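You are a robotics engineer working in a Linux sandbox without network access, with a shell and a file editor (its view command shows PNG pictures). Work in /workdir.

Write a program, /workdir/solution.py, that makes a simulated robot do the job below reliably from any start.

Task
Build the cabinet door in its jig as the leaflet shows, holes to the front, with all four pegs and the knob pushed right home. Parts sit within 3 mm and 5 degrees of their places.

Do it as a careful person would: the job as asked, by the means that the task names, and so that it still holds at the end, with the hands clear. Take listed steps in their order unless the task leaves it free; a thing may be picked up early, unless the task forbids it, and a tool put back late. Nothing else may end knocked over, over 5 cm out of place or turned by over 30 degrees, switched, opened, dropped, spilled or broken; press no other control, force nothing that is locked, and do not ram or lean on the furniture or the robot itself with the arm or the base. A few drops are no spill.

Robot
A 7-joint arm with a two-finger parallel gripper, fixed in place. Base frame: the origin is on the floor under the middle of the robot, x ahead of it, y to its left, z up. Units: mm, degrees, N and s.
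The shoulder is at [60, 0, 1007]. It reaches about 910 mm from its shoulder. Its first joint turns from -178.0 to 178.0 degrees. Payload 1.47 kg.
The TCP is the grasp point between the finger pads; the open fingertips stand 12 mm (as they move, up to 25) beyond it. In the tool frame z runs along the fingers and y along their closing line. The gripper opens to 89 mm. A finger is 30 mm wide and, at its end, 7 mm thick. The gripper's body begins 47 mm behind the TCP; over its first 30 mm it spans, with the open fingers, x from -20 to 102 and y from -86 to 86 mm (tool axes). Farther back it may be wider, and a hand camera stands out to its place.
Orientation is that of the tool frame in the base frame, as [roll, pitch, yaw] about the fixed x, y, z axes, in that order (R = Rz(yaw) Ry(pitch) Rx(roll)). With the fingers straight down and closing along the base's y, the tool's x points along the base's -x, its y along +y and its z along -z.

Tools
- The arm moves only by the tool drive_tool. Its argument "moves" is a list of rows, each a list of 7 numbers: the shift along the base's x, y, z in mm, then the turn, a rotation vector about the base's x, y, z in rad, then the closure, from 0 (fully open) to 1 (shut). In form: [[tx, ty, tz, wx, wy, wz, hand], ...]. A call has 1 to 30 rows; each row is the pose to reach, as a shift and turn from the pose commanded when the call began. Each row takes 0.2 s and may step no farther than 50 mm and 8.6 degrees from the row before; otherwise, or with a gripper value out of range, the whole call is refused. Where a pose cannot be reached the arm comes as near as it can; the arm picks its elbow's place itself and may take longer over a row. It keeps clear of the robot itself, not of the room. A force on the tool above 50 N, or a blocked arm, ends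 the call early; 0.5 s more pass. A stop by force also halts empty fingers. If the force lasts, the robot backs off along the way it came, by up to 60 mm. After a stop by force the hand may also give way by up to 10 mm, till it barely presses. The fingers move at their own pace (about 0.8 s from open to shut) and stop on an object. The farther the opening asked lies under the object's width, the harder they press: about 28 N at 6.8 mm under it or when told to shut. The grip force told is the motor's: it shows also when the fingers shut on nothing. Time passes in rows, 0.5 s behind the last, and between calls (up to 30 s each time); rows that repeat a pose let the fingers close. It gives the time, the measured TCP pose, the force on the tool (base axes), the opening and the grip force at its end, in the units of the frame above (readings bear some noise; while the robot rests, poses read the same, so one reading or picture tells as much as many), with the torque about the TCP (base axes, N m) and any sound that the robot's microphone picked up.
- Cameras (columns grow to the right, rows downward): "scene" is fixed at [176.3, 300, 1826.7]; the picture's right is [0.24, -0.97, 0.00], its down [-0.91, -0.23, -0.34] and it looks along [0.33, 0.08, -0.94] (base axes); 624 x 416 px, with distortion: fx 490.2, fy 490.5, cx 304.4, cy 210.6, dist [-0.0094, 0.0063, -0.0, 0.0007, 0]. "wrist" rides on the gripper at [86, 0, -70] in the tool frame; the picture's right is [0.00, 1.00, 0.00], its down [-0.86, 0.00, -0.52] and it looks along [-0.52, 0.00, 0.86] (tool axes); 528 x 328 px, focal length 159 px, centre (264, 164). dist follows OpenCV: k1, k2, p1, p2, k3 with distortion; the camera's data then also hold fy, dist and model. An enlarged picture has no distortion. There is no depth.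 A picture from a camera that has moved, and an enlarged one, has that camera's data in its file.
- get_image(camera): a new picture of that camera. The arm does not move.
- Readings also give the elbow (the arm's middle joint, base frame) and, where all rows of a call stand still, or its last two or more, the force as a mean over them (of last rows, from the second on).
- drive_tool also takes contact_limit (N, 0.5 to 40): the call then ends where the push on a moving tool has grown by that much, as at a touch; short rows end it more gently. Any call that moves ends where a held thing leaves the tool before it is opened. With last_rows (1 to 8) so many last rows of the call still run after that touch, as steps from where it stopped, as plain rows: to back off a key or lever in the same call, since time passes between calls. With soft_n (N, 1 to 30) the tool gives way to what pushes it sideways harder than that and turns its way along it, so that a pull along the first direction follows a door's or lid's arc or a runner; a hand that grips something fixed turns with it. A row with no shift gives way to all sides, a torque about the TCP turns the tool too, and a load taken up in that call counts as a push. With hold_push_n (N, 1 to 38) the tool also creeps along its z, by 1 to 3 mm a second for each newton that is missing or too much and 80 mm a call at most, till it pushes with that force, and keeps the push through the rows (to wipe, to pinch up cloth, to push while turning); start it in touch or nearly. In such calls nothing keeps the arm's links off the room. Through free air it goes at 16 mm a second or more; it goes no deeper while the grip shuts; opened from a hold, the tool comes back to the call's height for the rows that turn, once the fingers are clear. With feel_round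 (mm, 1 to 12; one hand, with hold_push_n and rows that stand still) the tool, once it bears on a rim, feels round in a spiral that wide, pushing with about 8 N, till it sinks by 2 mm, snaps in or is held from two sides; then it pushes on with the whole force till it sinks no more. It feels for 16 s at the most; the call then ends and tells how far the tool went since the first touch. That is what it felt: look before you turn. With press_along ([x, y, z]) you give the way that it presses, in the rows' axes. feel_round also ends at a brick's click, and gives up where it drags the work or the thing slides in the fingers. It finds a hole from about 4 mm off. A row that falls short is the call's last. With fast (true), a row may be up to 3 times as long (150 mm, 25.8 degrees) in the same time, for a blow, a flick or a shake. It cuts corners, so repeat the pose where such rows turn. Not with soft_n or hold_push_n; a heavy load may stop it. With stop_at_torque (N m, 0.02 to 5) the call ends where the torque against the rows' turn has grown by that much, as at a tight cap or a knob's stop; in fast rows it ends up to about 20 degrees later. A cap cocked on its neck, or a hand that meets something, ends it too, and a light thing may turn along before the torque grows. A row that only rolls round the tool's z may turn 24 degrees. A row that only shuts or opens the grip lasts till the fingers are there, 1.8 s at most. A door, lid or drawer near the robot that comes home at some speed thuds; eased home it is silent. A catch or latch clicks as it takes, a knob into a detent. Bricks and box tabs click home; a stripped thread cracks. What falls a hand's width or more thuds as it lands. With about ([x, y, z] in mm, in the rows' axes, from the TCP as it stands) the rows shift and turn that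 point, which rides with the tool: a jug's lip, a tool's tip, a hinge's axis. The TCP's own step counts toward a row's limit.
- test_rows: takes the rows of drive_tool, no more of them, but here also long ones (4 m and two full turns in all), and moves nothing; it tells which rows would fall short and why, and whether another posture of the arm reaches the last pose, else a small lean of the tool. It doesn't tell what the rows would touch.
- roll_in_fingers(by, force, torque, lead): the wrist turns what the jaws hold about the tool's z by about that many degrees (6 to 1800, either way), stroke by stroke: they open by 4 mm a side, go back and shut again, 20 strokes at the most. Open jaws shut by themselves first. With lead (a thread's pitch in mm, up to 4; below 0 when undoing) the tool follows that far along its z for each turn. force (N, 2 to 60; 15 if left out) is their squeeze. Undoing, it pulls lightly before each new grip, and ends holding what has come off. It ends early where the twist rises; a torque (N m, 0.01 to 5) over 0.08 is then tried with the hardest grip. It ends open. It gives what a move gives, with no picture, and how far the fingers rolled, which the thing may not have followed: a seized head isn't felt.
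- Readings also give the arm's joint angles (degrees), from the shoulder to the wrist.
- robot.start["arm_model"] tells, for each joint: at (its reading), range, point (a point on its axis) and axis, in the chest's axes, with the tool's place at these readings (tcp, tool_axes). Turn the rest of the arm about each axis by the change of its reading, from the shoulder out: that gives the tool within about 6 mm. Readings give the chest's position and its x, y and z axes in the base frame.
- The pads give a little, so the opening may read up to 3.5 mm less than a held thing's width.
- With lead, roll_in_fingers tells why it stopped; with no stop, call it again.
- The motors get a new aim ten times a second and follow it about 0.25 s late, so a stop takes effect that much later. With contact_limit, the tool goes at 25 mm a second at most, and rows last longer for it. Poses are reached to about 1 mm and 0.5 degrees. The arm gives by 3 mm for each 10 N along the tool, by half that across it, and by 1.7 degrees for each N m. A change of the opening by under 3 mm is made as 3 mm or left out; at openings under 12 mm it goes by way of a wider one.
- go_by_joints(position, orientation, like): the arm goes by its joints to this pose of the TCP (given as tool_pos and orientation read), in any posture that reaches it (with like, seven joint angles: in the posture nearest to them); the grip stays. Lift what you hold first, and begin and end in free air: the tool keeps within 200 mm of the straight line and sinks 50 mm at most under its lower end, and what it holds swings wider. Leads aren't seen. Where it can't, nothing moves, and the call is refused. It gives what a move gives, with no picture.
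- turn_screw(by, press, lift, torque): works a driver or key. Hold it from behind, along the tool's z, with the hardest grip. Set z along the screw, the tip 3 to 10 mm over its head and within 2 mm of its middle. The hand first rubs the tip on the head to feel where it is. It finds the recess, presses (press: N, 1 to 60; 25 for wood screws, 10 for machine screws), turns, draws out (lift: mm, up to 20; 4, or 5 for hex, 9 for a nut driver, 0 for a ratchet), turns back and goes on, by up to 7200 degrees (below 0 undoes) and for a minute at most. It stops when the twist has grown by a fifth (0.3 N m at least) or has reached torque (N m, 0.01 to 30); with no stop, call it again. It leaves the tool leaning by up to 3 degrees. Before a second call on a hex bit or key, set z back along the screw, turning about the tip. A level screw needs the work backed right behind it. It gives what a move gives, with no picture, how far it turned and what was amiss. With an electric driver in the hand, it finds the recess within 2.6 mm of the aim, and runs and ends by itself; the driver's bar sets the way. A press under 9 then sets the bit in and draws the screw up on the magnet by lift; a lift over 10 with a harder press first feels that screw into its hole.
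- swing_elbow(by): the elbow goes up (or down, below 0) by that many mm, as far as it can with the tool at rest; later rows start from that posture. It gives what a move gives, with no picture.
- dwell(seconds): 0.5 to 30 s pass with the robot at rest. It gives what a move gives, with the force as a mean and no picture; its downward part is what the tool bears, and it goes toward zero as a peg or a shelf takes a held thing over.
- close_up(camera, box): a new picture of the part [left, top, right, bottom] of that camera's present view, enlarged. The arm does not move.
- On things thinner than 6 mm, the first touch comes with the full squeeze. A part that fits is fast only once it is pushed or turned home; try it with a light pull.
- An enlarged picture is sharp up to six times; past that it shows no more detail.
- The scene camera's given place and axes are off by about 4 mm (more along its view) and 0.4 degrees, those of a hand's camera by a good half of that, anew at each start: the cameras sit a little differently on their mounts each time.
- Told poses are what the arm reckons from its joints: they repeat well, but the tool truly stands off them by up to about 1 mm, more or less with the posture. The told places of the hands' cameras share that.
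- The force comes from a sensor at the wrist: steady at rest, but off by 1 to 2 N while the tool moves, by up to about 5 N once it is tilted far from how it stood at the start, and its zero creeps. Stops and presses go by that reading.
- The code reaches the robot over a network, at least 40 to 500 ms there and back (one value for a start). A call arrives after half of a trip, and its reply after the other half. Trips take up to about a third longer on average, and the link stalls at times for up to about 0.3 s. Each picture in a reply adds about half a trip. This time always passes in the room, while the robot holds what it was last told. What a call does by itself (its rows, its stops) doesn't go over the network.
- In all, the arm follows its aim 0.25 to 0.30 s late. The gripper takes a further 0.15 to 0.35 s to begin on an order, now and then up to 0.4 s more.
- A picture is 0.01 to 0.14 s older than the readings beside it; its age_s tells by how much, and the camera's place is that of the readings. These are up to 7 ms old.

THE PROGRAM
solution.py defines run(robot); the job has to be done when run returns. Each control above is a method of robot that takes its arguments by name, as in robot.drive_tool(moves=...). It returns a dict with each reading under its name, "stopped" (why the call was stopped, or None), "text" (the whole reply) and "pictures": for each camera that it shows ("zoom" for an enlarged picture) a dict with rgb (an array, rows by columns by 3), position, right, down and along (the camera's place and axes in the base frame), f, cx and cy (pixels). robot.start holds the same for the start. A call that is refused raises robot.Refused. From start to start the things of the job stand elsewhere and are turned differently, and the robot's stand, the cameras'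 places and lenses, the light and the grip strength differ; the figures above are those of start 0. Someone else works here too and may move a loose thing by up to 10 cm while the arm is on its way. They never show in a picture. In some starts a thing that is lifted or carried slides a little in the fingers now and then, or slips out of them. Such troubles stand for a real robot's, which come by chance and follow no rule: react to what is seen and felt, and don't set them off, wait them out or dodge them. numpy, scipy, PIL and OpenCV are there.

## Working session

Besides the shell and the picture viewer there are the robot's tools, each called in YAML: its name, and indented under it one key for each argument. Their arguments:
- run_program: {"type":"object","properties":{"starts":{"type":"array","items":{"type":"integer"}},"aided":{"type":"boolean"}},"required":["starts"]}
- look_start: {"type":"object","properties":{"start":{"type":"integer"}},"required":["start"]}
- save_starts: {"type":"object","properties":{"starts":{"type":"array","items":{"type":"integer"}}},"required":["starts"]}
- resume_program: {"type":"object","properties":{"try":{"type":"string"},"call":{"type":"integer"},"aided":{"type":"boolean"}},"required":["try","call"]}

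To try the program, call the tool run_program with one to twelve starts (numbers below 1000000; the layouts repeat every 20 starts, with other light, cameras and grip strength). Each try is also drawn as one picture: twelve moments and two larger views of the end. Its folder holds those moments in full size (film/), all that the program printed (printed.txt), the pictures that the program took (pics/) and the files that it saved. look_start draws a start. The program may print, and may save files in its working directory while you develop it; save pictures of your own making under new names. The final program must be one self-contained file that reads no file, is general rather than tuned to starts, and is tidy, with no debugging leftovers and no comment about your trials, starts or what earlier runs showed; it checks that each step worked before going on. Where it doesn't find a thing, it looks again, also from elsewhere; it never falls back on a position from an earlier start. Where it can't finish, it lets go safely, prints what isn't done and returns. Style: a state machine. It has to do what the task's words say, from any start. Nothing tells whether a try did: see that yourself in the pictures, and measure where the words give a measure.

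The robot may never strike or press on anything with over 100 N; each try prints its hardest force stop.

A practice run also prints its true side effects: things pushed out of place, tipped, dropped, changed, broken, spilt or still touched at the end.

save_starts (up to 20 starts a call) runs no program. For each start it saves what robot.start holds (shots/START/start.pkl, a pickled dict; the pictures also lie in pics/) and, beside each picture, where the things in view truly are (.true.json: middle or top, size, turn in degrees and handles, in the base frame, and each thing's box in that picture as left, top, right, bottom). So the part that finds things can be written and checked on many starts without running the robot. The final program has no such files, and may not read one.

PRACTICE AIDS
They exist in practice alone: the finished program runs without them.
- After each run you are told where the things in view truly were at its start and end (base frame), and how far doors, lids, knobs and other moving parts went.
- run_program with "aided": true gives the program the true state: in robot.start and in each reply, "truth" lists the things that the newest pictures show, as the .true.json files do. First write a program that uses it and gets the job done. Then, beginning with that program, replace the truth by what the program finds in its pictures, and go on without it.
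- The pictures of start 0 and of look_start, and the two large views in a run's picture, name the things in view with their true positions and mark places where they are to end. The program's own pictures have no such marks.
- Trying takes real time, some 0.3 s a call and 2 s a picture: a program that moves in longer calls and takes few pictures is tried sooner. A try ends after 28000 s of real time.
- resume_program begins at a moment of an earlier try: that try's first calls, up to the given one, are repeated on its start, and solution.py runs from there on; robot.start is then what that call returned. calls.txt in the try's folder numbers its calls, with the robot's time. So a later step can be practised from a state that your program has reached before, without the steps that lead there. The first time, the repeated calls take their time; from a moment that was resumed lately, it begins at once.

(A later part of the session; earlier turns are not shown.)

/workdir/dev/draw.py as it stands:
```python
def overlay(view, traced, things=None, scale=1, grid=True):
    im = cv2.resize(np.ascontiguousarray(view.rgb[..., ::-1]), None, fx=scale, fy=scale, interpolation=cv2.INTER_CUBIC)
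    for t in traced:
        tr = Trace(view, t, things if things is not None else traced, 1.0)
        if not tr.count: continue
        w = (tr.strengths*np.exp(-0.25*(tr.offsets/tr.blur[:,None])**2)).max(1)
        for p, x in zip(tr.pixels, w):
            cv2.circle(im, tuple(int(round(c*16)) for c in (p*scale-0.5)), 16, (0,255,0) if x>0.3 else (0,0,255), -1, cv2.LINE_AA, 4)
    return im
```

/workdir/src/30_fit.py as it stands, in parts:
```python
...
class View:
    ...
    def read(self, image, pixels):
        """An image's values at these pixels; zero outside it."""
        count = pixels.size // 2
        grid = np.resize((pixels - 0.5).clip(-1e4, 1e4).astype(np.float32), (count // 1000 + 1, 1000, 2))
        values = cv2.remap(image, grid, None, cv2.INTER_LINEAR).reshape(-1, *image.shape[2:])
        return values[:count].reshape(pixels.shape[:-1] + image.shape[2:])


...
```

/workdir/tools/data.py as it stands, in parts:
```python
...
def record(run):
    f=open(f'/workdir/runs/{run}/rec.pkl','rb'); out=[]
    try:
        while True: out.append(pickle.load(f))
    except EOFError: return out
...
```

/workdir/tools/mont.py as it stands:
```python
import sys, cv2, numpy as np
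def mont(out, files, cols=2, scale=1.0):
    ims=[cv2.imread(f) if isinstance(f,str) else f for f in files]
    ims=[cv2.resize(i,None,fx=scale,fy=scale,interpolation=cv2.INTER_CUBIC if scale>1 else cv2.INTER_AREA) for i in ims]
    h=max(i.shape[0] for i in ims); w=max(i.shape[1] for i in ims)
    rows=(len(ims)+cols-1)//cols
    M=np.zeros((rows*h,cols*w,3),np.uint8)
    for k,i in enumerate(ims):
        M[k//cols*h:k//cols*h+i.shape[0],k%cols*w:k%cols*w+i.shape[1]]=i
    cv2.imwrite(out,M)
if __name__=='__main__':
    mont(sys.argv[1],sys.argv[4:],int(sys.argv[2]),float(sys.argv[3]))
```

```bash
cd /workdir && grep -n "!!" runs/017_start0/log.txt | head -4 | cut -c1-100; grep -B9 "fingers met" runs/017_start0/log.txt runs/017_start12/log.txt -h| sed 's/  */ /g' | cut -c1-170; echo; sed -n '/approach lower left peg/,/approach lower right peg/p' runs/017_start0/log.txt | grep -v "TRUE [dehkmw]" | sed 's/  */ /g; s/cpu [0-9]*//' | cut -c1-170 | tail -48
```

```text
376:!! TROUBLE the fingers met something
461:!! TROUBLE stopped in row 4: the force on the tool passed its limit at 59 N (the readings are fr
722:!! TROUBLE a pose is out of reach
753:!! TROUBLE there is no free way
 #228 t429 drive n17 [149. -45.9 -34.2] r117 -> [ 207.9 -123.3 135.9] F [-1 0 0] gap 23.9 
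 #229 t433 drive n17 [110. -71.2 -21.6] r117 -> [ 318.8 -194.2 113.6] F [0 1 0] gap 23.9 
 #230 t435 swing -> [ 318.6 -194. 114.1] F [0 0 0] gap 23.9 [ 53 15 -42 129 52 29 102]
 #231 t436 drive n2 [ 0. -0. -25.] r0 -> [ 319.2 -193.9 88.6] F [0 0 0] gap 23.9 
 M036 confirm True PEG at [ 317.3 -144.3 26.7] d [-0.6 -1.1 0.4] [0. 0.4 0.3] err [ 0.7 -1.1 0.9]
== grasp lower right peg cpu 39 grip w8 c3 gap 24 [-0.02 0.42 -0.91] HOME
 #233 t438 drive n1 [0. 0. 0.] r0 -> [ 318.8 -193.9 88.5] F [0 0 0] gap 23.9 
 #234 t439 drive n1 [ 0.1 -1.1 -0.1] r0 -> [ 318.5 -195.4 88.9] F [0 0 0] gap 23.9 
 #235 t443 drive n3 [ -1.1 25.3 -54.4] r0 {'contact_limit': 8.0} -> [ 318.6 -172.2 38.4] F [-1 -2 2] gap 23.9 stopped in row 3: touch 
!! TROUBLE the fingers met something
--
 #227 t372 drive n1 [ 0. 0. 25.] r0 -> [-127.3 -59.4 165.4] F [1 0 0] gap 24.0 
 #228 t376 drive n18 [147.5 -19.4 14.5] r124 -> [ 20.8 -78.4 180.9] F [1 0 0] gap 24.0 
 #229 t380 drive n17 [119.5 -47. 18. ] r117 -> [ 139.6 -125.4 197.9] F [1 0 0] gap 24.0 
 #230 t384 drive n17 [ 99.2 -64.2 24.7] r117 -> [ 239.3 -189.4 222.5] F [0 0 0] gap 24.0 
 #231 t387 drive n9 [ -0. 0. -125.] r0 -> [ 239.6 -189.4 97.7] F [1 0 0] gap 24.0 
 M036 confirm True PEG at [ 238.4 -142.5 25.9] d [-2.2 -2.5 0.3] [ 0. 0.8 -0.1] err [ 0. -0. -0.9]
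== grasp lower right peg cpu 52 grip w8 c4 gap 24 [ 0. 0.42 -0.91] HOME
 #233 t388 drive n1 [-1.3 -2.5 -1.7] r1 -> [ 238.3 -192.6 96.2] F [0 0 0] gap 24.0 
 #234 t392 drive n3 [ 0.3 25.3 -54.4] r0 {'contact_limit': 8.0} -> [ 238.6 -167.7 42.6] F [ 1 -1 0] gap 24.0 stopped in row 3: touch 
!! TROUBLE the fingers met something

 #196 t365 drive n9 [ -0. 0. -125.] r0 -> [ 237.3 -194.2 95.2] F [0 0 0] gap 34.4 
 M030 confirm True PEG at [ 236.8 -143.9 26.4] d [-0.7 -0.2 0.7] [0.6 0.8 0.2] err [0.1 0.1 0.6]
== grasp lower left peg  grip w8 c2 gap 24 [-0.01 0.43 -0.9 ] HOME
 #198 t367 drive n1 [0. 0. 0.] r0 -> [ 237.2 -194.1 95.3] F [0 0 0] gap 24.5 
 #199 t368 drive n1 [ 0.5 -0.9 -0.3] r1 -> [ 237.2 -194.2 95.1] F [0 0 0] gap 24.5 
 #200 t372 drive n3 [ -0.7 25.7 -54.2] r0 {'contact_limit': 8.0} -> [ 237.1 -169. 40.9] F [0 0 0] gap 24.5 
 #201 t373 drive n1 [0. 0. 0.] r0 -> [ 237.2 -169.1 40.8] F [0 0 0] gap 7.9 
 TRUE square peg [ 236. -143.3 25.8] y2 t90
 #202 t375 drive n4 [-0. 0. 35.] r0 -> [ 236.7 -169.2 75.7] F [0 0 0] gap 7.9 
 TRUE square peg [ 235.3 -144. 60.8] y2 t90
== carry lower left peg  
 #203 t378 drive n5 [ 0. -0. 125.] r0 -> [ 237.5 -169.4 200.8] F [0 0 0] gap 7.9 
 TRUE square peg [ 236.7 -144. 185.8] y2 t90
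 #204 t383 drive n18 [-104.4 51.9 -16.2] r124 -> [ 132.6 -116.7 184.6] F [0 0 0] gap 7.9 
 TRUE square peg [ 120.7 -115.9 157.8] y128 t50
 #205 t387 drive n17 [-123. 23.5 -31.1] r117 -> [ 10. -94.1 153.7] F [0 0 0] gap 7.9 
 TRUE square peg [ 26.6 -91.4 127.8] y-119 t57
 #206 t392 drive n17 [-137.9 -14.9 -44. ] r117 -> [-128.6 -108.8 109.2] F [0 0 0] gap 7.9 
 TRUE square peg [-129. -83.1 92.8] y0 t88
 #207 t393 drive n2 [ 0. -0. -25.] r0 -> [-128. -108.5 85. ] F [0 0 0] gap 7.9 
 TRUE square peg [-128.3 -82.4 68.8] y0 t88
 TRUE square peg [-129. -83.1 67.8] y0 t88
 M031 sight 0.65 PEG at [-129. -84. 66.4] d [-1.1 -0.6 -4. ] [-11.3 -0. -0. ] err [-0. -0.8 -1.3] host [-0.3 0.1 0.2 0. 0. -0. ] proud 72.6
== fit lower left peg  
 #210 t397 drive n2 [ 0.8 47.6 -0.9] r11 {'contact_limit': 6.0} -> [-127.4 -60.3 83.1] F [0 0 0] gap 7.9 
 TRUE square peg [-127. -31.5 71.8] y0 t99
 TRUE square peg [-127.7 -32.2 72.8] y0 t99
 M032 sight 0.69 PEG at [-128. -30.7 70.5] d [0.5 2. 0.9] [ 1. -0. -0.1] err [-1. 0.8 -1.3] host [-0.1 -0.7 0.4 -0.4 -0. 0. ] proud 19.0
 #213 t400 drive n1 [-0.2 -2. 0.1] r1 {'contact_limit': 6.0} -> [-127.9 -62.6 83.3] F [0 0 0] gap 7.9 
 TRUE square peg [-128.4 -34.4 71.8] y0 t98
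 M033 sight 0.67 PEG at [-127.9 -33.6 72.3] d [ 0.6 -0.2 2.2] [ 7.9 -0. -0.2] err [0.4 0.8 0.5] host [ 0. -0.4 0.4 -0.4 -0. -0. ] proud 22.1
 #216 t402 drive n2 [-0.3 2.3 1.7] r8 {'contact_limit': 6.0} -> [-128.5 -60.7 85.8] F [-1 0 0] gap 7.9 
 TRUE square peg [-129.1 -33.7 69.8] y0 t90
 TRUE square peg [-128.4 -34.4 69.8] y0 t90
 M034 sight 0.67 PEG at [-128.4 -34.6 66.2] d [ 0.4 -1.2 -4.7] [-14.5 -0.2 -0.1] ERR [-0.1 -0.3 -3.5] host [ 0.1 -0.3 0.2 -0.4 -0. -0. ] proud 23.3
 #219 t406 drive n3 [-0.3 -2.6 -2.6] r14 -> [-127.4 -62.4 82.6] F [0 0 0] gap 7.9 
 TRUE square peg [-127.7 -33.6 73.8] y0 t104
 #220 t408 drive n1 [ 0. 25. -0.2] r0 {'contact_limit': 6.0} -> [-128.1 -56.1 82. ] F [0 0 0] gap 7.9 stopped in row 1: touch 
 TRUE square peg [-128.4 -27.3 74.8] y0 t109
 #221 t411 drive n15 [ 0. 29.7 -0.2] r0 {'contact_limit': 15.0} -> [-127.4 -49.7 75.3] F [0 0 0] gap 7.9 stopped in row 9: touch 
 TRUE square peg [-127.7 -25.2 69.8] y0 t128
== release lower left peg  
 #222 t413 drive n1 [0. 0. 0.] r0 -> [-127.4 -49.7 75.5] F [0 0 0] gap 23.9 
 TRUE square peg [-127.7 -28. 43.8] y7 t90
 #223 t415 drive n5 [ 0.5 -39.7 45. ] r0 -> [-126.4 -89.6 120.3] F [0 0 0] gap 23.9 
== check lower left peg  
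 M035 sight 0.36 PEG at [-127.7 -10.5 70.5] d [-0.3 0.8 0.2] [-0.1 -0. -0.2] ERR [-0.1 17.5 26.7] host [-0.4 -0.2 0.1 -0.4 -0. -0.1] proud -0.5
== approach lower right peg  
```

```bash
cd /workdir
cat > /tmp/d.py <<'E'
exec(open('/workdir/tools/data.py').read())
st,*c=record('017_start2')
for k in (46,47,48):
    print(k+1,c[k][0],[t for t in c[k][2]['truth'] if t['name']=='hinge stile'])
E
python3 /tmp/d.py; grep -n -B8 "left the tool" runs/017_start14/log.txt | grep -E "==|TRUE" | head -4; python3 tools/mont.py /tmp/a.png 3 1 runs/017_start2/m001.jpg runs/017_start2/m005.jpg runs/017_start14/m024.jpg
```

```text
47 drive_tool [{'name': 'hinge stile', 'centre': [368.0, 255.0, 890.0], 'size': [300.0, 45.0, 19.0], 'yaw': 45.0, 'tilt': 90, 'foot_top_z': [740.0, 1040.0]}]
48 close_up [{'name': 'hinge stile', 'centre': [368.0, 255.0, 890.0], 'size': [300.0, 45.0, 19.0], 'yaw': 45.0, 'tilt': 90, 'foot_top_z': [740.0, 1040.0]}]
49 drive_tool [{'name': 'hinge stile', 'centre': [368.0, 255.0, 890.0], 'size': [300.0, 45.0, 19.0], 'yaw': 45.0, 'tilt': 90, 'foot_top_z': [740.0, 1040.0]}]
62-== grasp hinge stile cpu 20 grip w19 c0 gap 35 [-0. -0. -1.] HOME
67-      TRUE hinge stile [-16.3 -81.6  23.2] y5 t90
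69-      TRUE hinge stile [-17.7 -81.6  22.2] y5 t90
```

View /tmp/a.png

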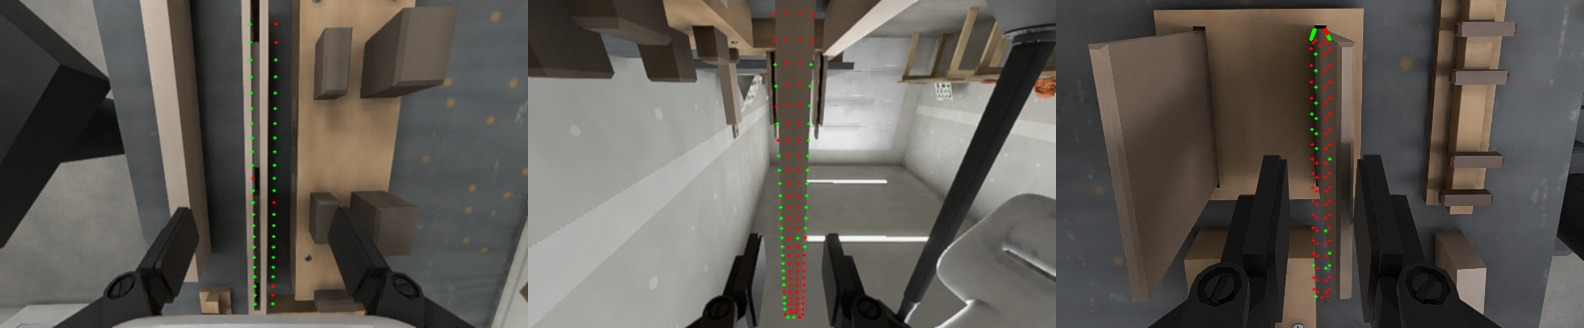

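```bash
cd /workdir && sed -n '440,480p;715,722p' runs/017_start0/log.txt | grep -v "TRUE [dehkmw]" | sed 's/  */ /g; s/cpu [0-9]*//' | cut -c1-250; python3 tools/mont.py /tmp/a.png 1 1 runs/017_start0/m031.jpg runs/017_start0/m034.jpg runs/017_start0/m035.jpg
```

```text
 TRUE square peg [127.6 -36.7 60.8] y0 t90
 M043 sight 0.66 PEG at [128.2 -34.8 60.1] d [ 0.2 0.9 -0.3] [ 0.3 0. -0.1] err [ 0.6 2. -0.7] host [-0.3 0.1 0.8 -0.1 -0. 0. ] proud 23.6
 #275 t501 drive n4 [-1.9 5.7 8.5] r24 {'contact_limit': 6.0} -> [128.9 -55.7 80.3] F [-1 -6 2] gap 7.9 stopped in row 2: touch 
 TRUE square peg [129. -36.7 61.8] y0 t90
 M044 sight 0.65 PEG at [128.8 -35.1 60.5] d [ 0.2 -0.3 0. ] [-0.1 -0. -0. ] err [-0.2 1.6 -1.3] host [-0.4 0.1 0.8 -0.1 -0. 0. ] proud 23.9
 #278 t504 drive n4 [-2.2 6. 9.9] r24 -> [128.4 -66.7 88.6] F [ 1 -4 2] gap 7.9 stops so far: 1, the hardest at 59 N / stopped in row 4: the force on the tool passed its limit at 59 N (the readings are from after the stop); the commanded pose is now 
 TRUE square peg [127.6 -50.9 67.8] y0 t82
!! TROUBLE stopped in row 4: the force on the tool passed its limit at 59 N (the readings are from after the stop); the commanded pose is now the measured one
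== recover lower right peg  
 #279 t508 drive n2 [ 0. 0. 50.] r0 {'contact_limit': 25.0} -> [126.2 -66.7 139.5] F [0 0 0] gap 7.9 stops so far: 1, the hardest at 59 N 
 TRUE square peg [125.5 -51.6 117.8] y0 t81
== carry lower right peg  
 #280 t509 drive n3 [ -6.1 -29.4 50. ] r0 -> [119.9 -96.7 189.2] F [0 0 0] gap 7.9 stops so far: 1, the hardest at 59 N 
 TRUE square peg [119.9 -81.3 167.8] y0 t81
 #281 t512 drive n6 [203. -63.7 -89.9] r7 -> [ 322. -159.1 99.4] F [0 0 0] gap 7.9 stops so far: 1, the hardest at 59 N 
 TRUE square peg [ 321.5 -141. 79.8] y0 t87
 #282 t514 swing -> [ 322.8 -159.8 99.4] F [0 0 0] gap 7.9 stops so far: 1, the hardest at 59 N [ 35 28 -23 104 12 52 142]
 TRUE square peg [ 323. -142.5 79.8] y0 t87
 #283 t515 drive n2 [ -0. -0. -25.] r0 -> [ 322.9 -159.6 75.1] F [0 0 0] gap 7.9 stops so far: 1, the hardest at 59 N 
 TRUE square peg [ 322.2 -141.7 55.8] y0 t87
 TRUE square peg [ 322.2 -141.7 54.8] y0 t87
 M045 sight 0.73 PEG at [ 322.4 -141.4 54.4] d [-0.4 -1.3 0.2] [-0.5 -0. -0.1] err [ 0.2 0.3 -0.3] host [-0.4 0.1 -0.2 0.6 -0. -0. ] proud 28.4
== check knob  
 M063 sight 0.72 KNOB at [ 68.1 -18.5 221.4] d [-0.3 -0.8 -0.8] [ 0.2 0.1 -0.1] err [-0. -0. 0.6] host [-1.4 -0. 0.2 0.1 -0. -0. ] proud 0.2
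== inspect  
 #393 t724 drive n2 [ 0. 0. 25.] r0 -> [ 67.5 -71.6 299.8] F [0 0 0] gap 43.2 stops so far: 1, the hardest at 59 N 
 #394 t729 drive n18 [-65.5 -2.4 -42.5] r124 -> [ 1.8 -73.7 257.7] F [-1 0 0] gap 43.2 stops so far: 1, the hardest at 59 N 
 #395 t733 drive n17 [-22.9 -22.1 56.1] r118 -> [-21.4 -96.3 313.1] F [0 0 0] gap 43.2 stops so far: 1, the hardest at 59 N 
 #396 t737 drive n17 [ 19.9 -42. 107.6] r117 -> [ -4.7 -131.8 409.7] F [-1 0 0] gap 43.2 out of reach, approached as far as the arm can: row 16 (row 16: joint 1, 7 at its end (1 is at the shoulder); short by 5.0 mm and 5.0 degrees) / stops so far: 1,
!! TROUBLE a pose is out of reach
```

View /tmp/a.png

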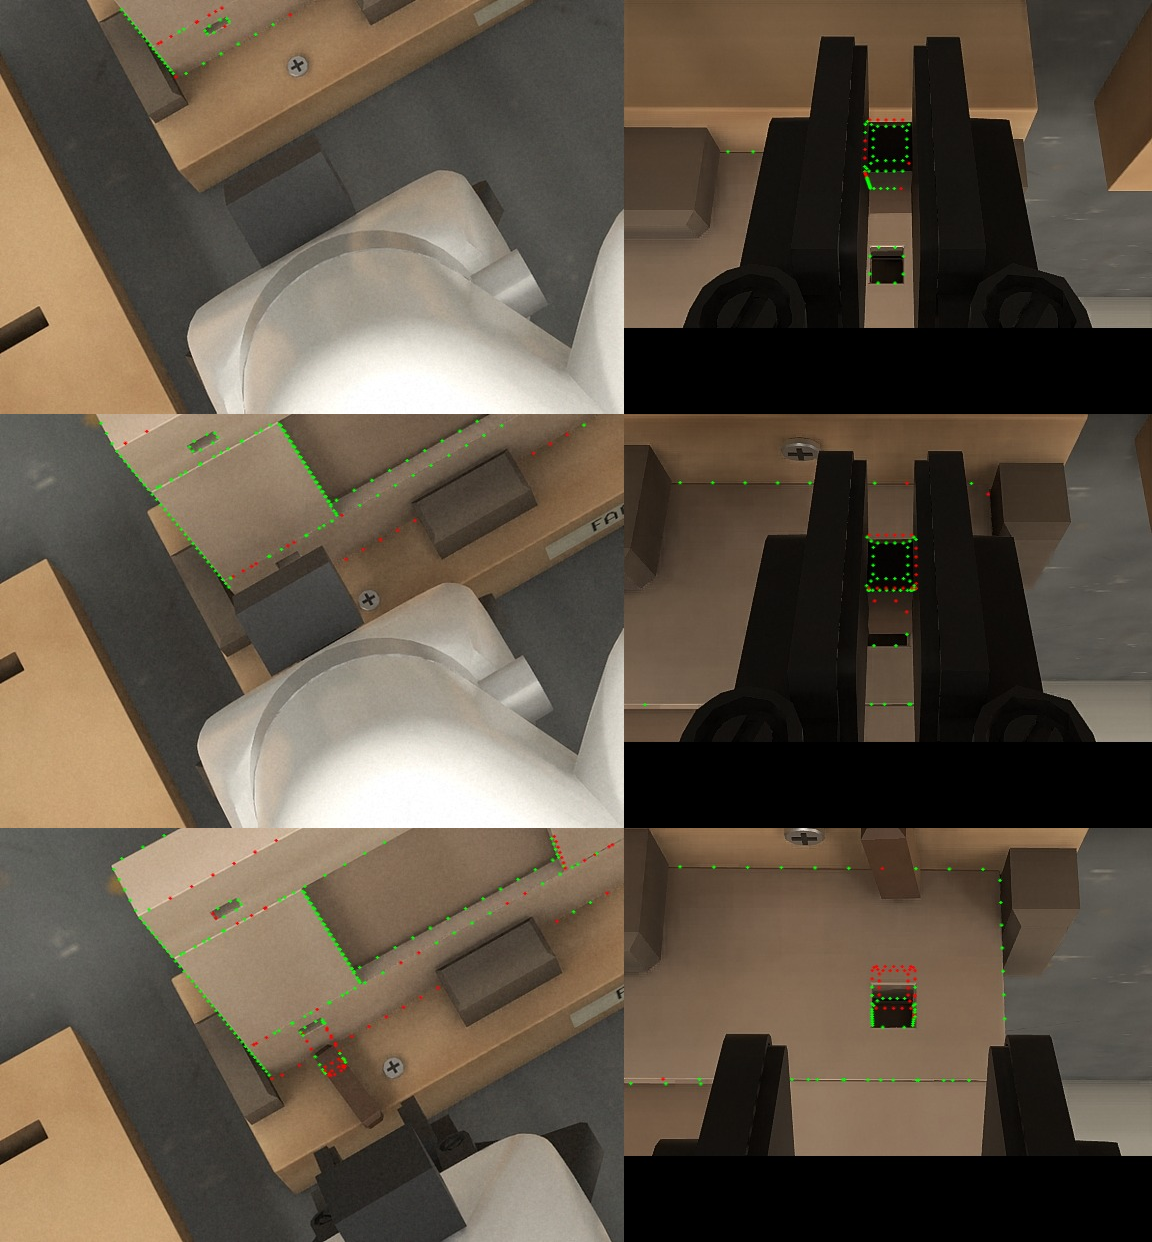

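```bash
cd /workdir && ls -la src tools && wc -l src/* && cat mk.sh
```

```text
src:
total 104
drwxr-xr-x  2 agent agent  4096 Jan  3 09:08 .
drwxr-xr-x 10 agent agent  4096 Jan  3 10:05 ..
-rw-r--r--  1 agent agent  1723 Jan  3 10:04 10_geom.py
-rw-r--r--  1 agent agent  6390 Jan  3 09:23 20_solids.py
-rw-r--r--  1 agent agent  3837 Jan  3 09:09 25_kit.py
-rw-r--r--  1 agent agent 10160 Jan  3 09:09 30_fit.py
-rw-r--r--  1 agent agent  4150 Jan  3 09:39 32_spot.py
-rw-r--r--  1 agent agent  1627 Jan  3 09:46 35_hand.py
-rw-r--r--  1 agent agent  6128 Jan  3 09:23 37_leaflet.py
-rw-r--r--  1 agent agent  3878 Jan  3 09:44 40_kin.py
-rw-r--r--  1 agent agent  9992 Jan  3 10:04 50_arm.py
-rw-r--r--  1 agent agent  7405 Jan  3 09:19 60_bench.py
-rw-r--r--  1 agent agent  8134 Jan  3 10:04 65_plan.py
-rw-r--r--  1 agent agent 15149 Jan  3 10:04 70_build.py

tools:
total 44
drwxr-xr-x  2 agent agent 4096 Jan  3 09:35 .
drwxr-xr-x 10 agent agent 4096 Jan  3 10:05 ..
-rw-r--r--  1 agent agent 1202 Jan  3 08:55 data.py
-rw-r--r--  1 agent agent  147 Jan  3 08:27 ed.py
-rw-r--r--  1 agent agent 4088 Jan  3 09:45 fake.py
-rw-r--r--  1 agent agent  304 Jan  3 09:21 fakeall.sh
-rwxr-xr-x  1 agent agent  287 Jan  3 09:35 lg.sh
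-rw-r--r--  1 agent agent  624 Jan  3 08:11 mont.py
-rw-r--r--  1 agent agent 3117 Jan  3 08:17 shapefit.py
-rw-r--r--  1 agent agent 1218 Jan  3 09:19 test_survey.py
-rw-r--r--  1 agent agent  569 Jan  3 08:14 tri.py
   72 src/10_geom.py
  149 src/20_solids.py
   76 src/25_kit.py
  197 src/30_fit.py
   75 src/32_spot.py
   38 src/35_hand.py
  127 src/37_leaflet.py
   70 src/40_kin.py
  198 src/50_arm.py
  151 src/60_bench.py
  177 src/65_plan.py
  319 src/70_build.py
 1649 total
#!/bin/sh
# ./mk.sh dev [extra files] -> traced build; ./mk.sh -> final build
cd /workdir
if [ "$1" = dev ]; then shift; cat src/*.py dev/draw.py dev/trace.py "$@" > solution.py; else cat src/*.py > solution.py; fi
python3 -m py_compile solution.py && rm -rf __pycache__
```

```bash
cd /workdir && cat src/70_build.py
```

```text
# ---------------------------------------------------------------------------
# The job, as a state machine: each state returns the next one
# ---------------------------------------------------------------------------

class Builder:
    ROUNDS = 10     # how often one step may be taken up anew

    def __init__(self, robot):
        self.arm = Arm(robot)
        self.eyes = Eyes(robot, self.arm)
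        self.steps = leaflet()
        self.bench = self.step = self.planner = self.plan = None
        self.rounds = 0

    def run(self):
        state = self.find_jig
        while state:
            try:
                state = state()
            except Trouble as trouble:
                print(f'{state.__name__}: {trouble}')
                self.rounds += 1
                state = self.recover if self.rounds < self.ROUNDS else self.give_up

    def go(self, pose):
        self.arm.travel(pose, self.bench.obstacles(but=self.arm.held))

    def stand_at(self, station):
        """Go to a pose on the jig, or as near to it as the arm reaches with ease."""
        pose = self.bench.jig.pose @ station
        for _ in range(12):
            if any(strain < 45 for strain, _ in self.arm.kinematics.postures(pose)):
                break
            pose = shift(*(25 * np.sign(450 - np.linalg.norm(pose[:2, 3])) * unit(pose[:2, 3]))) @ pose
        self.go(pose)

    # -- Finding things --

    def find_jig(self):
        arm, eyes = self.arm, self.eyes
        scene = eyes.whole['scene'].pose
        bearing = heading(scene[:3, 3] + scene[:3, 2] * (BENCH_TOP - scene[2, 3]) / scene[2, 2])
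        for aside in (0, -40, 40, -80, 80):
            area = patch(turn(Z, bearing + aside - 90) @ shift(0, 560, BENCH_TOP), span(1100), span(700))
            unknown = Thing(Shape([box(span(1100), span(700), [0, 270])]), area.pose)
            arm.travel(area.pose @ shift(0, -20, 330) @ downward(180, -20), [unknown])
            view = eyes.look('wrist', area.corners)
            view.mount.grey = np.array([np.percentile(view.tints[..., 0], 30), np.median(view.tints[..., 1])])
            for jig in search([view], JIG, [UPRIGHT], area, []):
                self.bench = Bench(jig, self.steps)
                return self.calibrate
        raise Trouble('the jig was not found')

    def calibrate(self):
        """Measure the jig, and with it how the wrist camera sits."""
        jig, views = self.bench.jig, []
        jig.pose = shift(*jig.place[:2], BENCH_TOP) @ turn(Z, heading(jig.pose[:3, 0]))
        for station in (shift(0, -50, 170) @ downward(180, -25), shift(0, -20, 150) @ downward(180),
                        shift(-20, 0, 170) @ downward(-90)):
            self.stand_at(station)
            views += [self.eyes.look('wrist', apply(jig.pose, box_corners(span(170, x), [-40, 45], [0, 80])))
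                      for x in (-85, 85)]
        self.arm.drive(shift(z=100) @ self.arm.aim)
        doubts = {jig: doubt([3, 3, 0.7], [0, 0, 0.6]), views[0].mount: doubt([2, 2, 3], 0.3)}
        if measure(views, [jig], [], doubts, 10).support < SEEN:
            raise Trouble('the jig could not be measured')
        self.bench = Bench(jig, self.steps)
        return self.survey

    def survey(self):
        bench = self.bench
        self.stand_at(shift(40, -120, 300) @ downward(180, -25))
        views = [self.eyes.look('wrist', apply(bench.jig.pose, box_corners(span(460, x), [-230, 70], [0])))
                 for x in (-230, 60, 350)]
        if not bench.find_fixtures(views):
            raise Trouble('the racks were not found')
        bench.take_stock(views)
        self.stand_at(shift(330, -140, 300) @ downward(-90))
        view = self.eyes.look('scene', apply(bench.jig.pose, box_corners([-280, 170], [-100, 45], [0, 100])))
        measure([view], bench.things(), bench.things(), {view.mount: doubt([3, 3, 6], 0.35)}, 22)
        return self.choose

    def look_around(self):
        bench, kind = self.bench, self.step.kind
        for station in (shift(0, -120, 310) @ downward(180, -25), shift(-200, -130, 280) @ downward(-75),
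                        shift(0, -170, 250) @ downward(0, 0), shift(300, -130, 280) @ downward(75)):
            self.stand_at(station)
            views = [self.eyes.look('wrist', apply(bench.jig.pose, box_corners(span(360, x), [-230, 100], [0])))
                     for x in (-230, 30, 290)]
            self.eyes.look('scene', apply(bench.jig.pose, box_corners([-300, 400], [-200, 100], [0])))
            bench.take_stock(views)
            if bench.missing(kind):
                bench.add(kind, search(views, kind.shape, kind.rests, bench.top, bench.things()), views)
        if bench.stock(kind):
            return self.choose
        return self.give_up

    # -- One step of the leaflet --

    def choose(self):
        step = next((step for step in self.steps if not step.part), None)
        self.rounds = self.rounds + 1 if step is self.step else 0
        self.step = step
        if not step:
            return self.inspect
        if self.rounds >= self.ROUNDS:
            return self.give_up
        self.planner = Planner(self.arm, self.bench, step)
        return self.approach if self.bench.stock(step.kind) else self.look_around

    def approach(self):
        """Hover before the part and make sure of where it lies."""
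        self.plan = self.planner.plan()
        for _ in range(4):
            self.go(self.plan.hover)
            view = self.eyes.look('wrist', self.plan.part.corners, 12)
            if not self.bench.confirm([view], self.step.kind, self.plan.part):
                return self.look_around
            self.plan = self.planner.plan()
            distance, angle = apart(self.arm.aim, self.plan.hover)
            if distance < 25 and angle < 16:
                return self.grasp
        raise Trouble(f'the {self.step.name} could not be measured')

    def grasp(self):
        arm, plan = self.arm, self.plan
        arm.set_gap(plan.gap)
        arm.drive(plan.hover)
        if not arm.drive(plan.pick, limit=8):
            raise Trouble('the fingers met something')
        arm.set_gap(0)
        if abs(arm.gap - plan.grip.width) > 2.5:
            raise Trouble(f'the fingers did not close on the {self.step.name} as they should')
        arm.held, arm.in_hand = plan.part, inv(plan.grip.pose)
        arm.drive(shift(z=35) @ arm.aim, 10)
        return self.carry

    def carry(self):
        """Bring the part before its berth, and see how it has kept its place in the fingers."""
        arm, berth = self.arm, self.plan.berth
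        self.go(berth.porch @ inv(arm.in_hand))
        self.sight_held()
        grip = Grip(inv(arm.in_hand), arm.gap)
        if berth.final and self.planner.placing_cost(arm.held, grip, berth, short=5) == np.inf:
            raise Trouble(f'the {self.step.name} has slid too far in the fingers')
        return self.fit

    def fit(self):
        arm, berth = self.arm, self.plan.berth
        across = np.cross(berth.way, X)
        for attempt, offset in enumerate([0 * X, 1.5 * across, -1.5 * across, 1.5 * X, -1.5 * X]):
            self.align()
            offset = shift(*(berth.host.pose[:3, :3] @ offset))
            before = offset @ berth.pose(berth.mouth + STAND_OFF) @ inv(arm.in_hand)
            arm.drive(before)
            if self.push(lambda out: offset @ berth.pose(out) @ inv(arm.in_hand), 15 + 2 * attempt):
                return self.release
            arm.drive(before, 8)
        raise Trouble(f'the {self.step.name} does not go in')

    def release(self):
        arm, part, berth = self.arm, self.plan.part, self.plan.berth
        gap = self.planner.opening(part, berth.pose(3), Grip(inv(arm.in_hand), arm.gap))
        arm.held = None
        arm.set_gap(gap or arm.gap + 8)
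        part.pose = berth.pose()
        arm.drive(arm.aim @ shift(z=-HOVER), 15)
        if berth.final:
            return self.check
        if berth.host.shape is JIG:
            part.pose = self.bench.settled(self.step.kind, part.pose)
        return self.choose

    def check(self):
        """See that the part is right home, and press it if it is not."""
        part, berth = self.plan.part, self.plan.berth
        for force, tolerance in ((22, 0.7), (32, 1.3), (None, 2.5)):
            if self.sight(part, doubt(0.4 + 3 * np.abs(berth.way), 0.3), 12, [part.pose, berth.pose(10)]) < 0.3:
                self.bench.loose.remove(part)
                raise Trouble(f'the {self.step.name} is not in its place')
            silent = part.shape is KNOB and force and not self.arm.snapped
            if berth.proud(part) < (tolerance if part.shape is PEG else 2.2) and not silent:
                self.bench.loose.remove(part)
                self.step.part, part.pose = part, self.bench.jig.pose @ self.step.seat
                return self.choose
            if force:
                self.press(force)
        if self.step.kind.plug:
            return self.give_up
        raise Trouble(f'the {self.step.name} does not go right home')

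    # -- The ends --

    def inspect(self):
        self.stand_at(shift(0, -140, 200) @ downward(0, 25))
        self.eyes.look('wrist', np.vstack([part.corners for part in self.bench.door]), 15)
        return None

    def recover(self):
        """Get clear after a trouble, and go on from what is known."""
        arm, bench = self.arm, self.bench
        if not self.step:
            return self.find_jig
        if arm.held and arm.gap < 2.5:
            bench.loose.remove(arm.held)
            arm.held = None
        elif self.plan:
            self.plan.grip.cost += 5
        self.back_off()
        if arm.held and self.plan.berth.final and (plan := self.planner.plan_set_down()):
            self.plan, arm.in_hand = plan, inv(plan.grip.pose)
            return self.carry
        if arm.held:
            self.let_go()
        return self.look_around if bench.missing(self.step.kind) else self.choose

    def give_up(self):
        print('Not done:', ', '.join(step.name for step in self.steps if not step.part))
        if self.step:
            with contextlib.suppress(Trouble):
                self.back_off()
                if self.arm.held:
                    self.let_go()

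    # -- Means --

    def back_off(self):
        """Draw the hand back from what it touches, with what it holds."""
        arm = self.arm
        if not arm.held and arm.closure == 1:
            arm.set_gap(arm.gap + 13)
        if arm.clearance(arm.aim, self.bench.obstacles(but=arm.held), arm.ROOM) < arm.ROOM:
            way = arm.aim[:3, 2]
            if arm.held:
                berth = self.plan.berth
                entered = apart(arm.held.pose, berth.pose())[0] < berth.mouth + 2 * STAND_OFF
                way = berth.host.pose[:3, :3] @ berth.way if entered else -Z
            arm.drive(shift(*(-50 * way)) @ arm.aim, limit=25)

    def let_go(self):
        """Lower the part in the hand onto a free place of the bench, however it sits in the fingers."""
        arm, bench, part = self.arm, self.bench, self.arm.held
        attitude = inv(bench.jig.pose) @ part.pose
        berth = self.planner.spare_places(part, shift(*-attitude[:3, 3]) @ attitude)[0][1]
        self.go(berth.pose(50) @ inv(arm.in_hand))
        arm.drive(berth.pose(-20) @ inv(arm.in_hand), limit=5)
        arm.held = None
        part.pose = bench.settled(self.step.kind, part.pose)
        self.back_off()

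    def sight(self, part, unsure, reach, guesses):
        """Measure a part together with the host of its berth; return the share of its edges that was found."""
        bench, berth = self.bench, self.plan.berth
        depths = apply(inv(berth.host.pose), part.corners) @ berth.way
        views = [self.eyes.look('scene', part.corners, 35), self.eyes.look('wrist', part.corners, 20)]
        if np.ptp(depths) > 100:
            views.append(self.eyes.look('wrist', part.corners[depths > depths.max() - 10], 30))
        others = [thing for thing in bench.things() if thing not in bench.door and thing.shape is not berth.host.shape]
        scene, results = views[0], []
        for guess in guesses:
            part.pose, berth.host.pose, scene.mount = guess, berth.nominal, copy.copy(self.eyes.mounts['scene'])
            doubts = {part: unsure, berth.host: doubt([0.9, 0.5, 0.6], [0.6, 0.05, 0.1], shift(z=60)),
                      scene.mount: doubt(1.2, 0.1, inv(scene.pose) @ part.pose)}
            share = measure(views, [part, berth.host], others + [berth.host], doubts, reach).share
            results.append((share + 0.04 * (not results), part.pose, berth.host.pose))
            if share > 0.62:
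                break
        share, part.pose, berth.host.pose = max(results, key=lambda result: result[0])
        return share

    def sight_held(self):
        """Measure the part in the hand, which may have slid down or swung in the fingers; tell how far it did."""
        arm, part = self.arm, self.arm.held
        expected, pads = part.pose, inv(arm.in_hand) @ shift(z=15)
        down = -unit(Z - arm.pose[2, 1] * arm.pose[:3, 1])
        guesses = [shift(*(slid * down)) @ expected @ pads @ turn(Y, swung) @ inv(pads)
                   for swung in (0, 14, -14) for slid in (0, 10, 20, 30)]
        if self.sight(part, doubt([4, 0.5, 4], [0.3, 4, 0.3], pads), 10 + part.shape.radius / 15, guesses) < 0.4:
            part.pose = expected
            raise Trouble(f'the {self.step.name} is not seen in the fingers')
        arm.in_hand = inv(arm.pose) @ part.pose
        return np.abs(part.corners - apply(expected, part.shape.corners)).max()

    def align(self):
        arm, berth = self.arm, self.plan.berth
        for _ in range(3):
            arrived = arm.drive(berth.pose(berth.mouth + STAND_OFF) @ inv(arm.in_hand), limit=6)
            if self.sight_held() < 1.2 and arrived:
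                break

    def push(self, tool_at, force):
        """Push the part in the hand into its berth; tell whether it went in."""
        arm, part, berth = self.arm, self.plan.part, self.plan.berth
        arm.drive(tool_at(-3 if berth.mouth else -0.5), limit=6)
        if berth.final and self.step.kind.plug:
            give = DOOR_GIVE * (berth.seat[2, 3] - 70)
            arm.drive(tool_at(-give - force), pace=2, limit=force)
            return berth.proud(part) + give < berth.mouth - 4.5
        if berth.proud(part) > 2 and berth.mouth:
            arm.drive(tool_at(-10), pace=2, limit=force)
        if berth.proud(part) > 2.5:
            self.sight_held()
        return berth.proud(part) < (2.5 if berth.mouth else 5)

    def press(self, force):
        """Press a part home with the shut fingers."""
        arm, berth, head = self.arm, self.plan.berth, self.step.kind.head.pose
        before = berth.pose(berth.proud(self.plan.part) + 8) @ head
        arm.set_gap(0)
        self.go(before @ shift(z=-HOVER))
        arm.drive(before, limit=6)
        arm.drive(berth.pose(-force - 10) @ head, pace=2, limit=force)
        arm.drive(before, 5)
        arm.drive(before @ shift(z=-HOVER), 15)
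        arm.set_gap(30)


def run(robot):
    Builder(robot).run()
```

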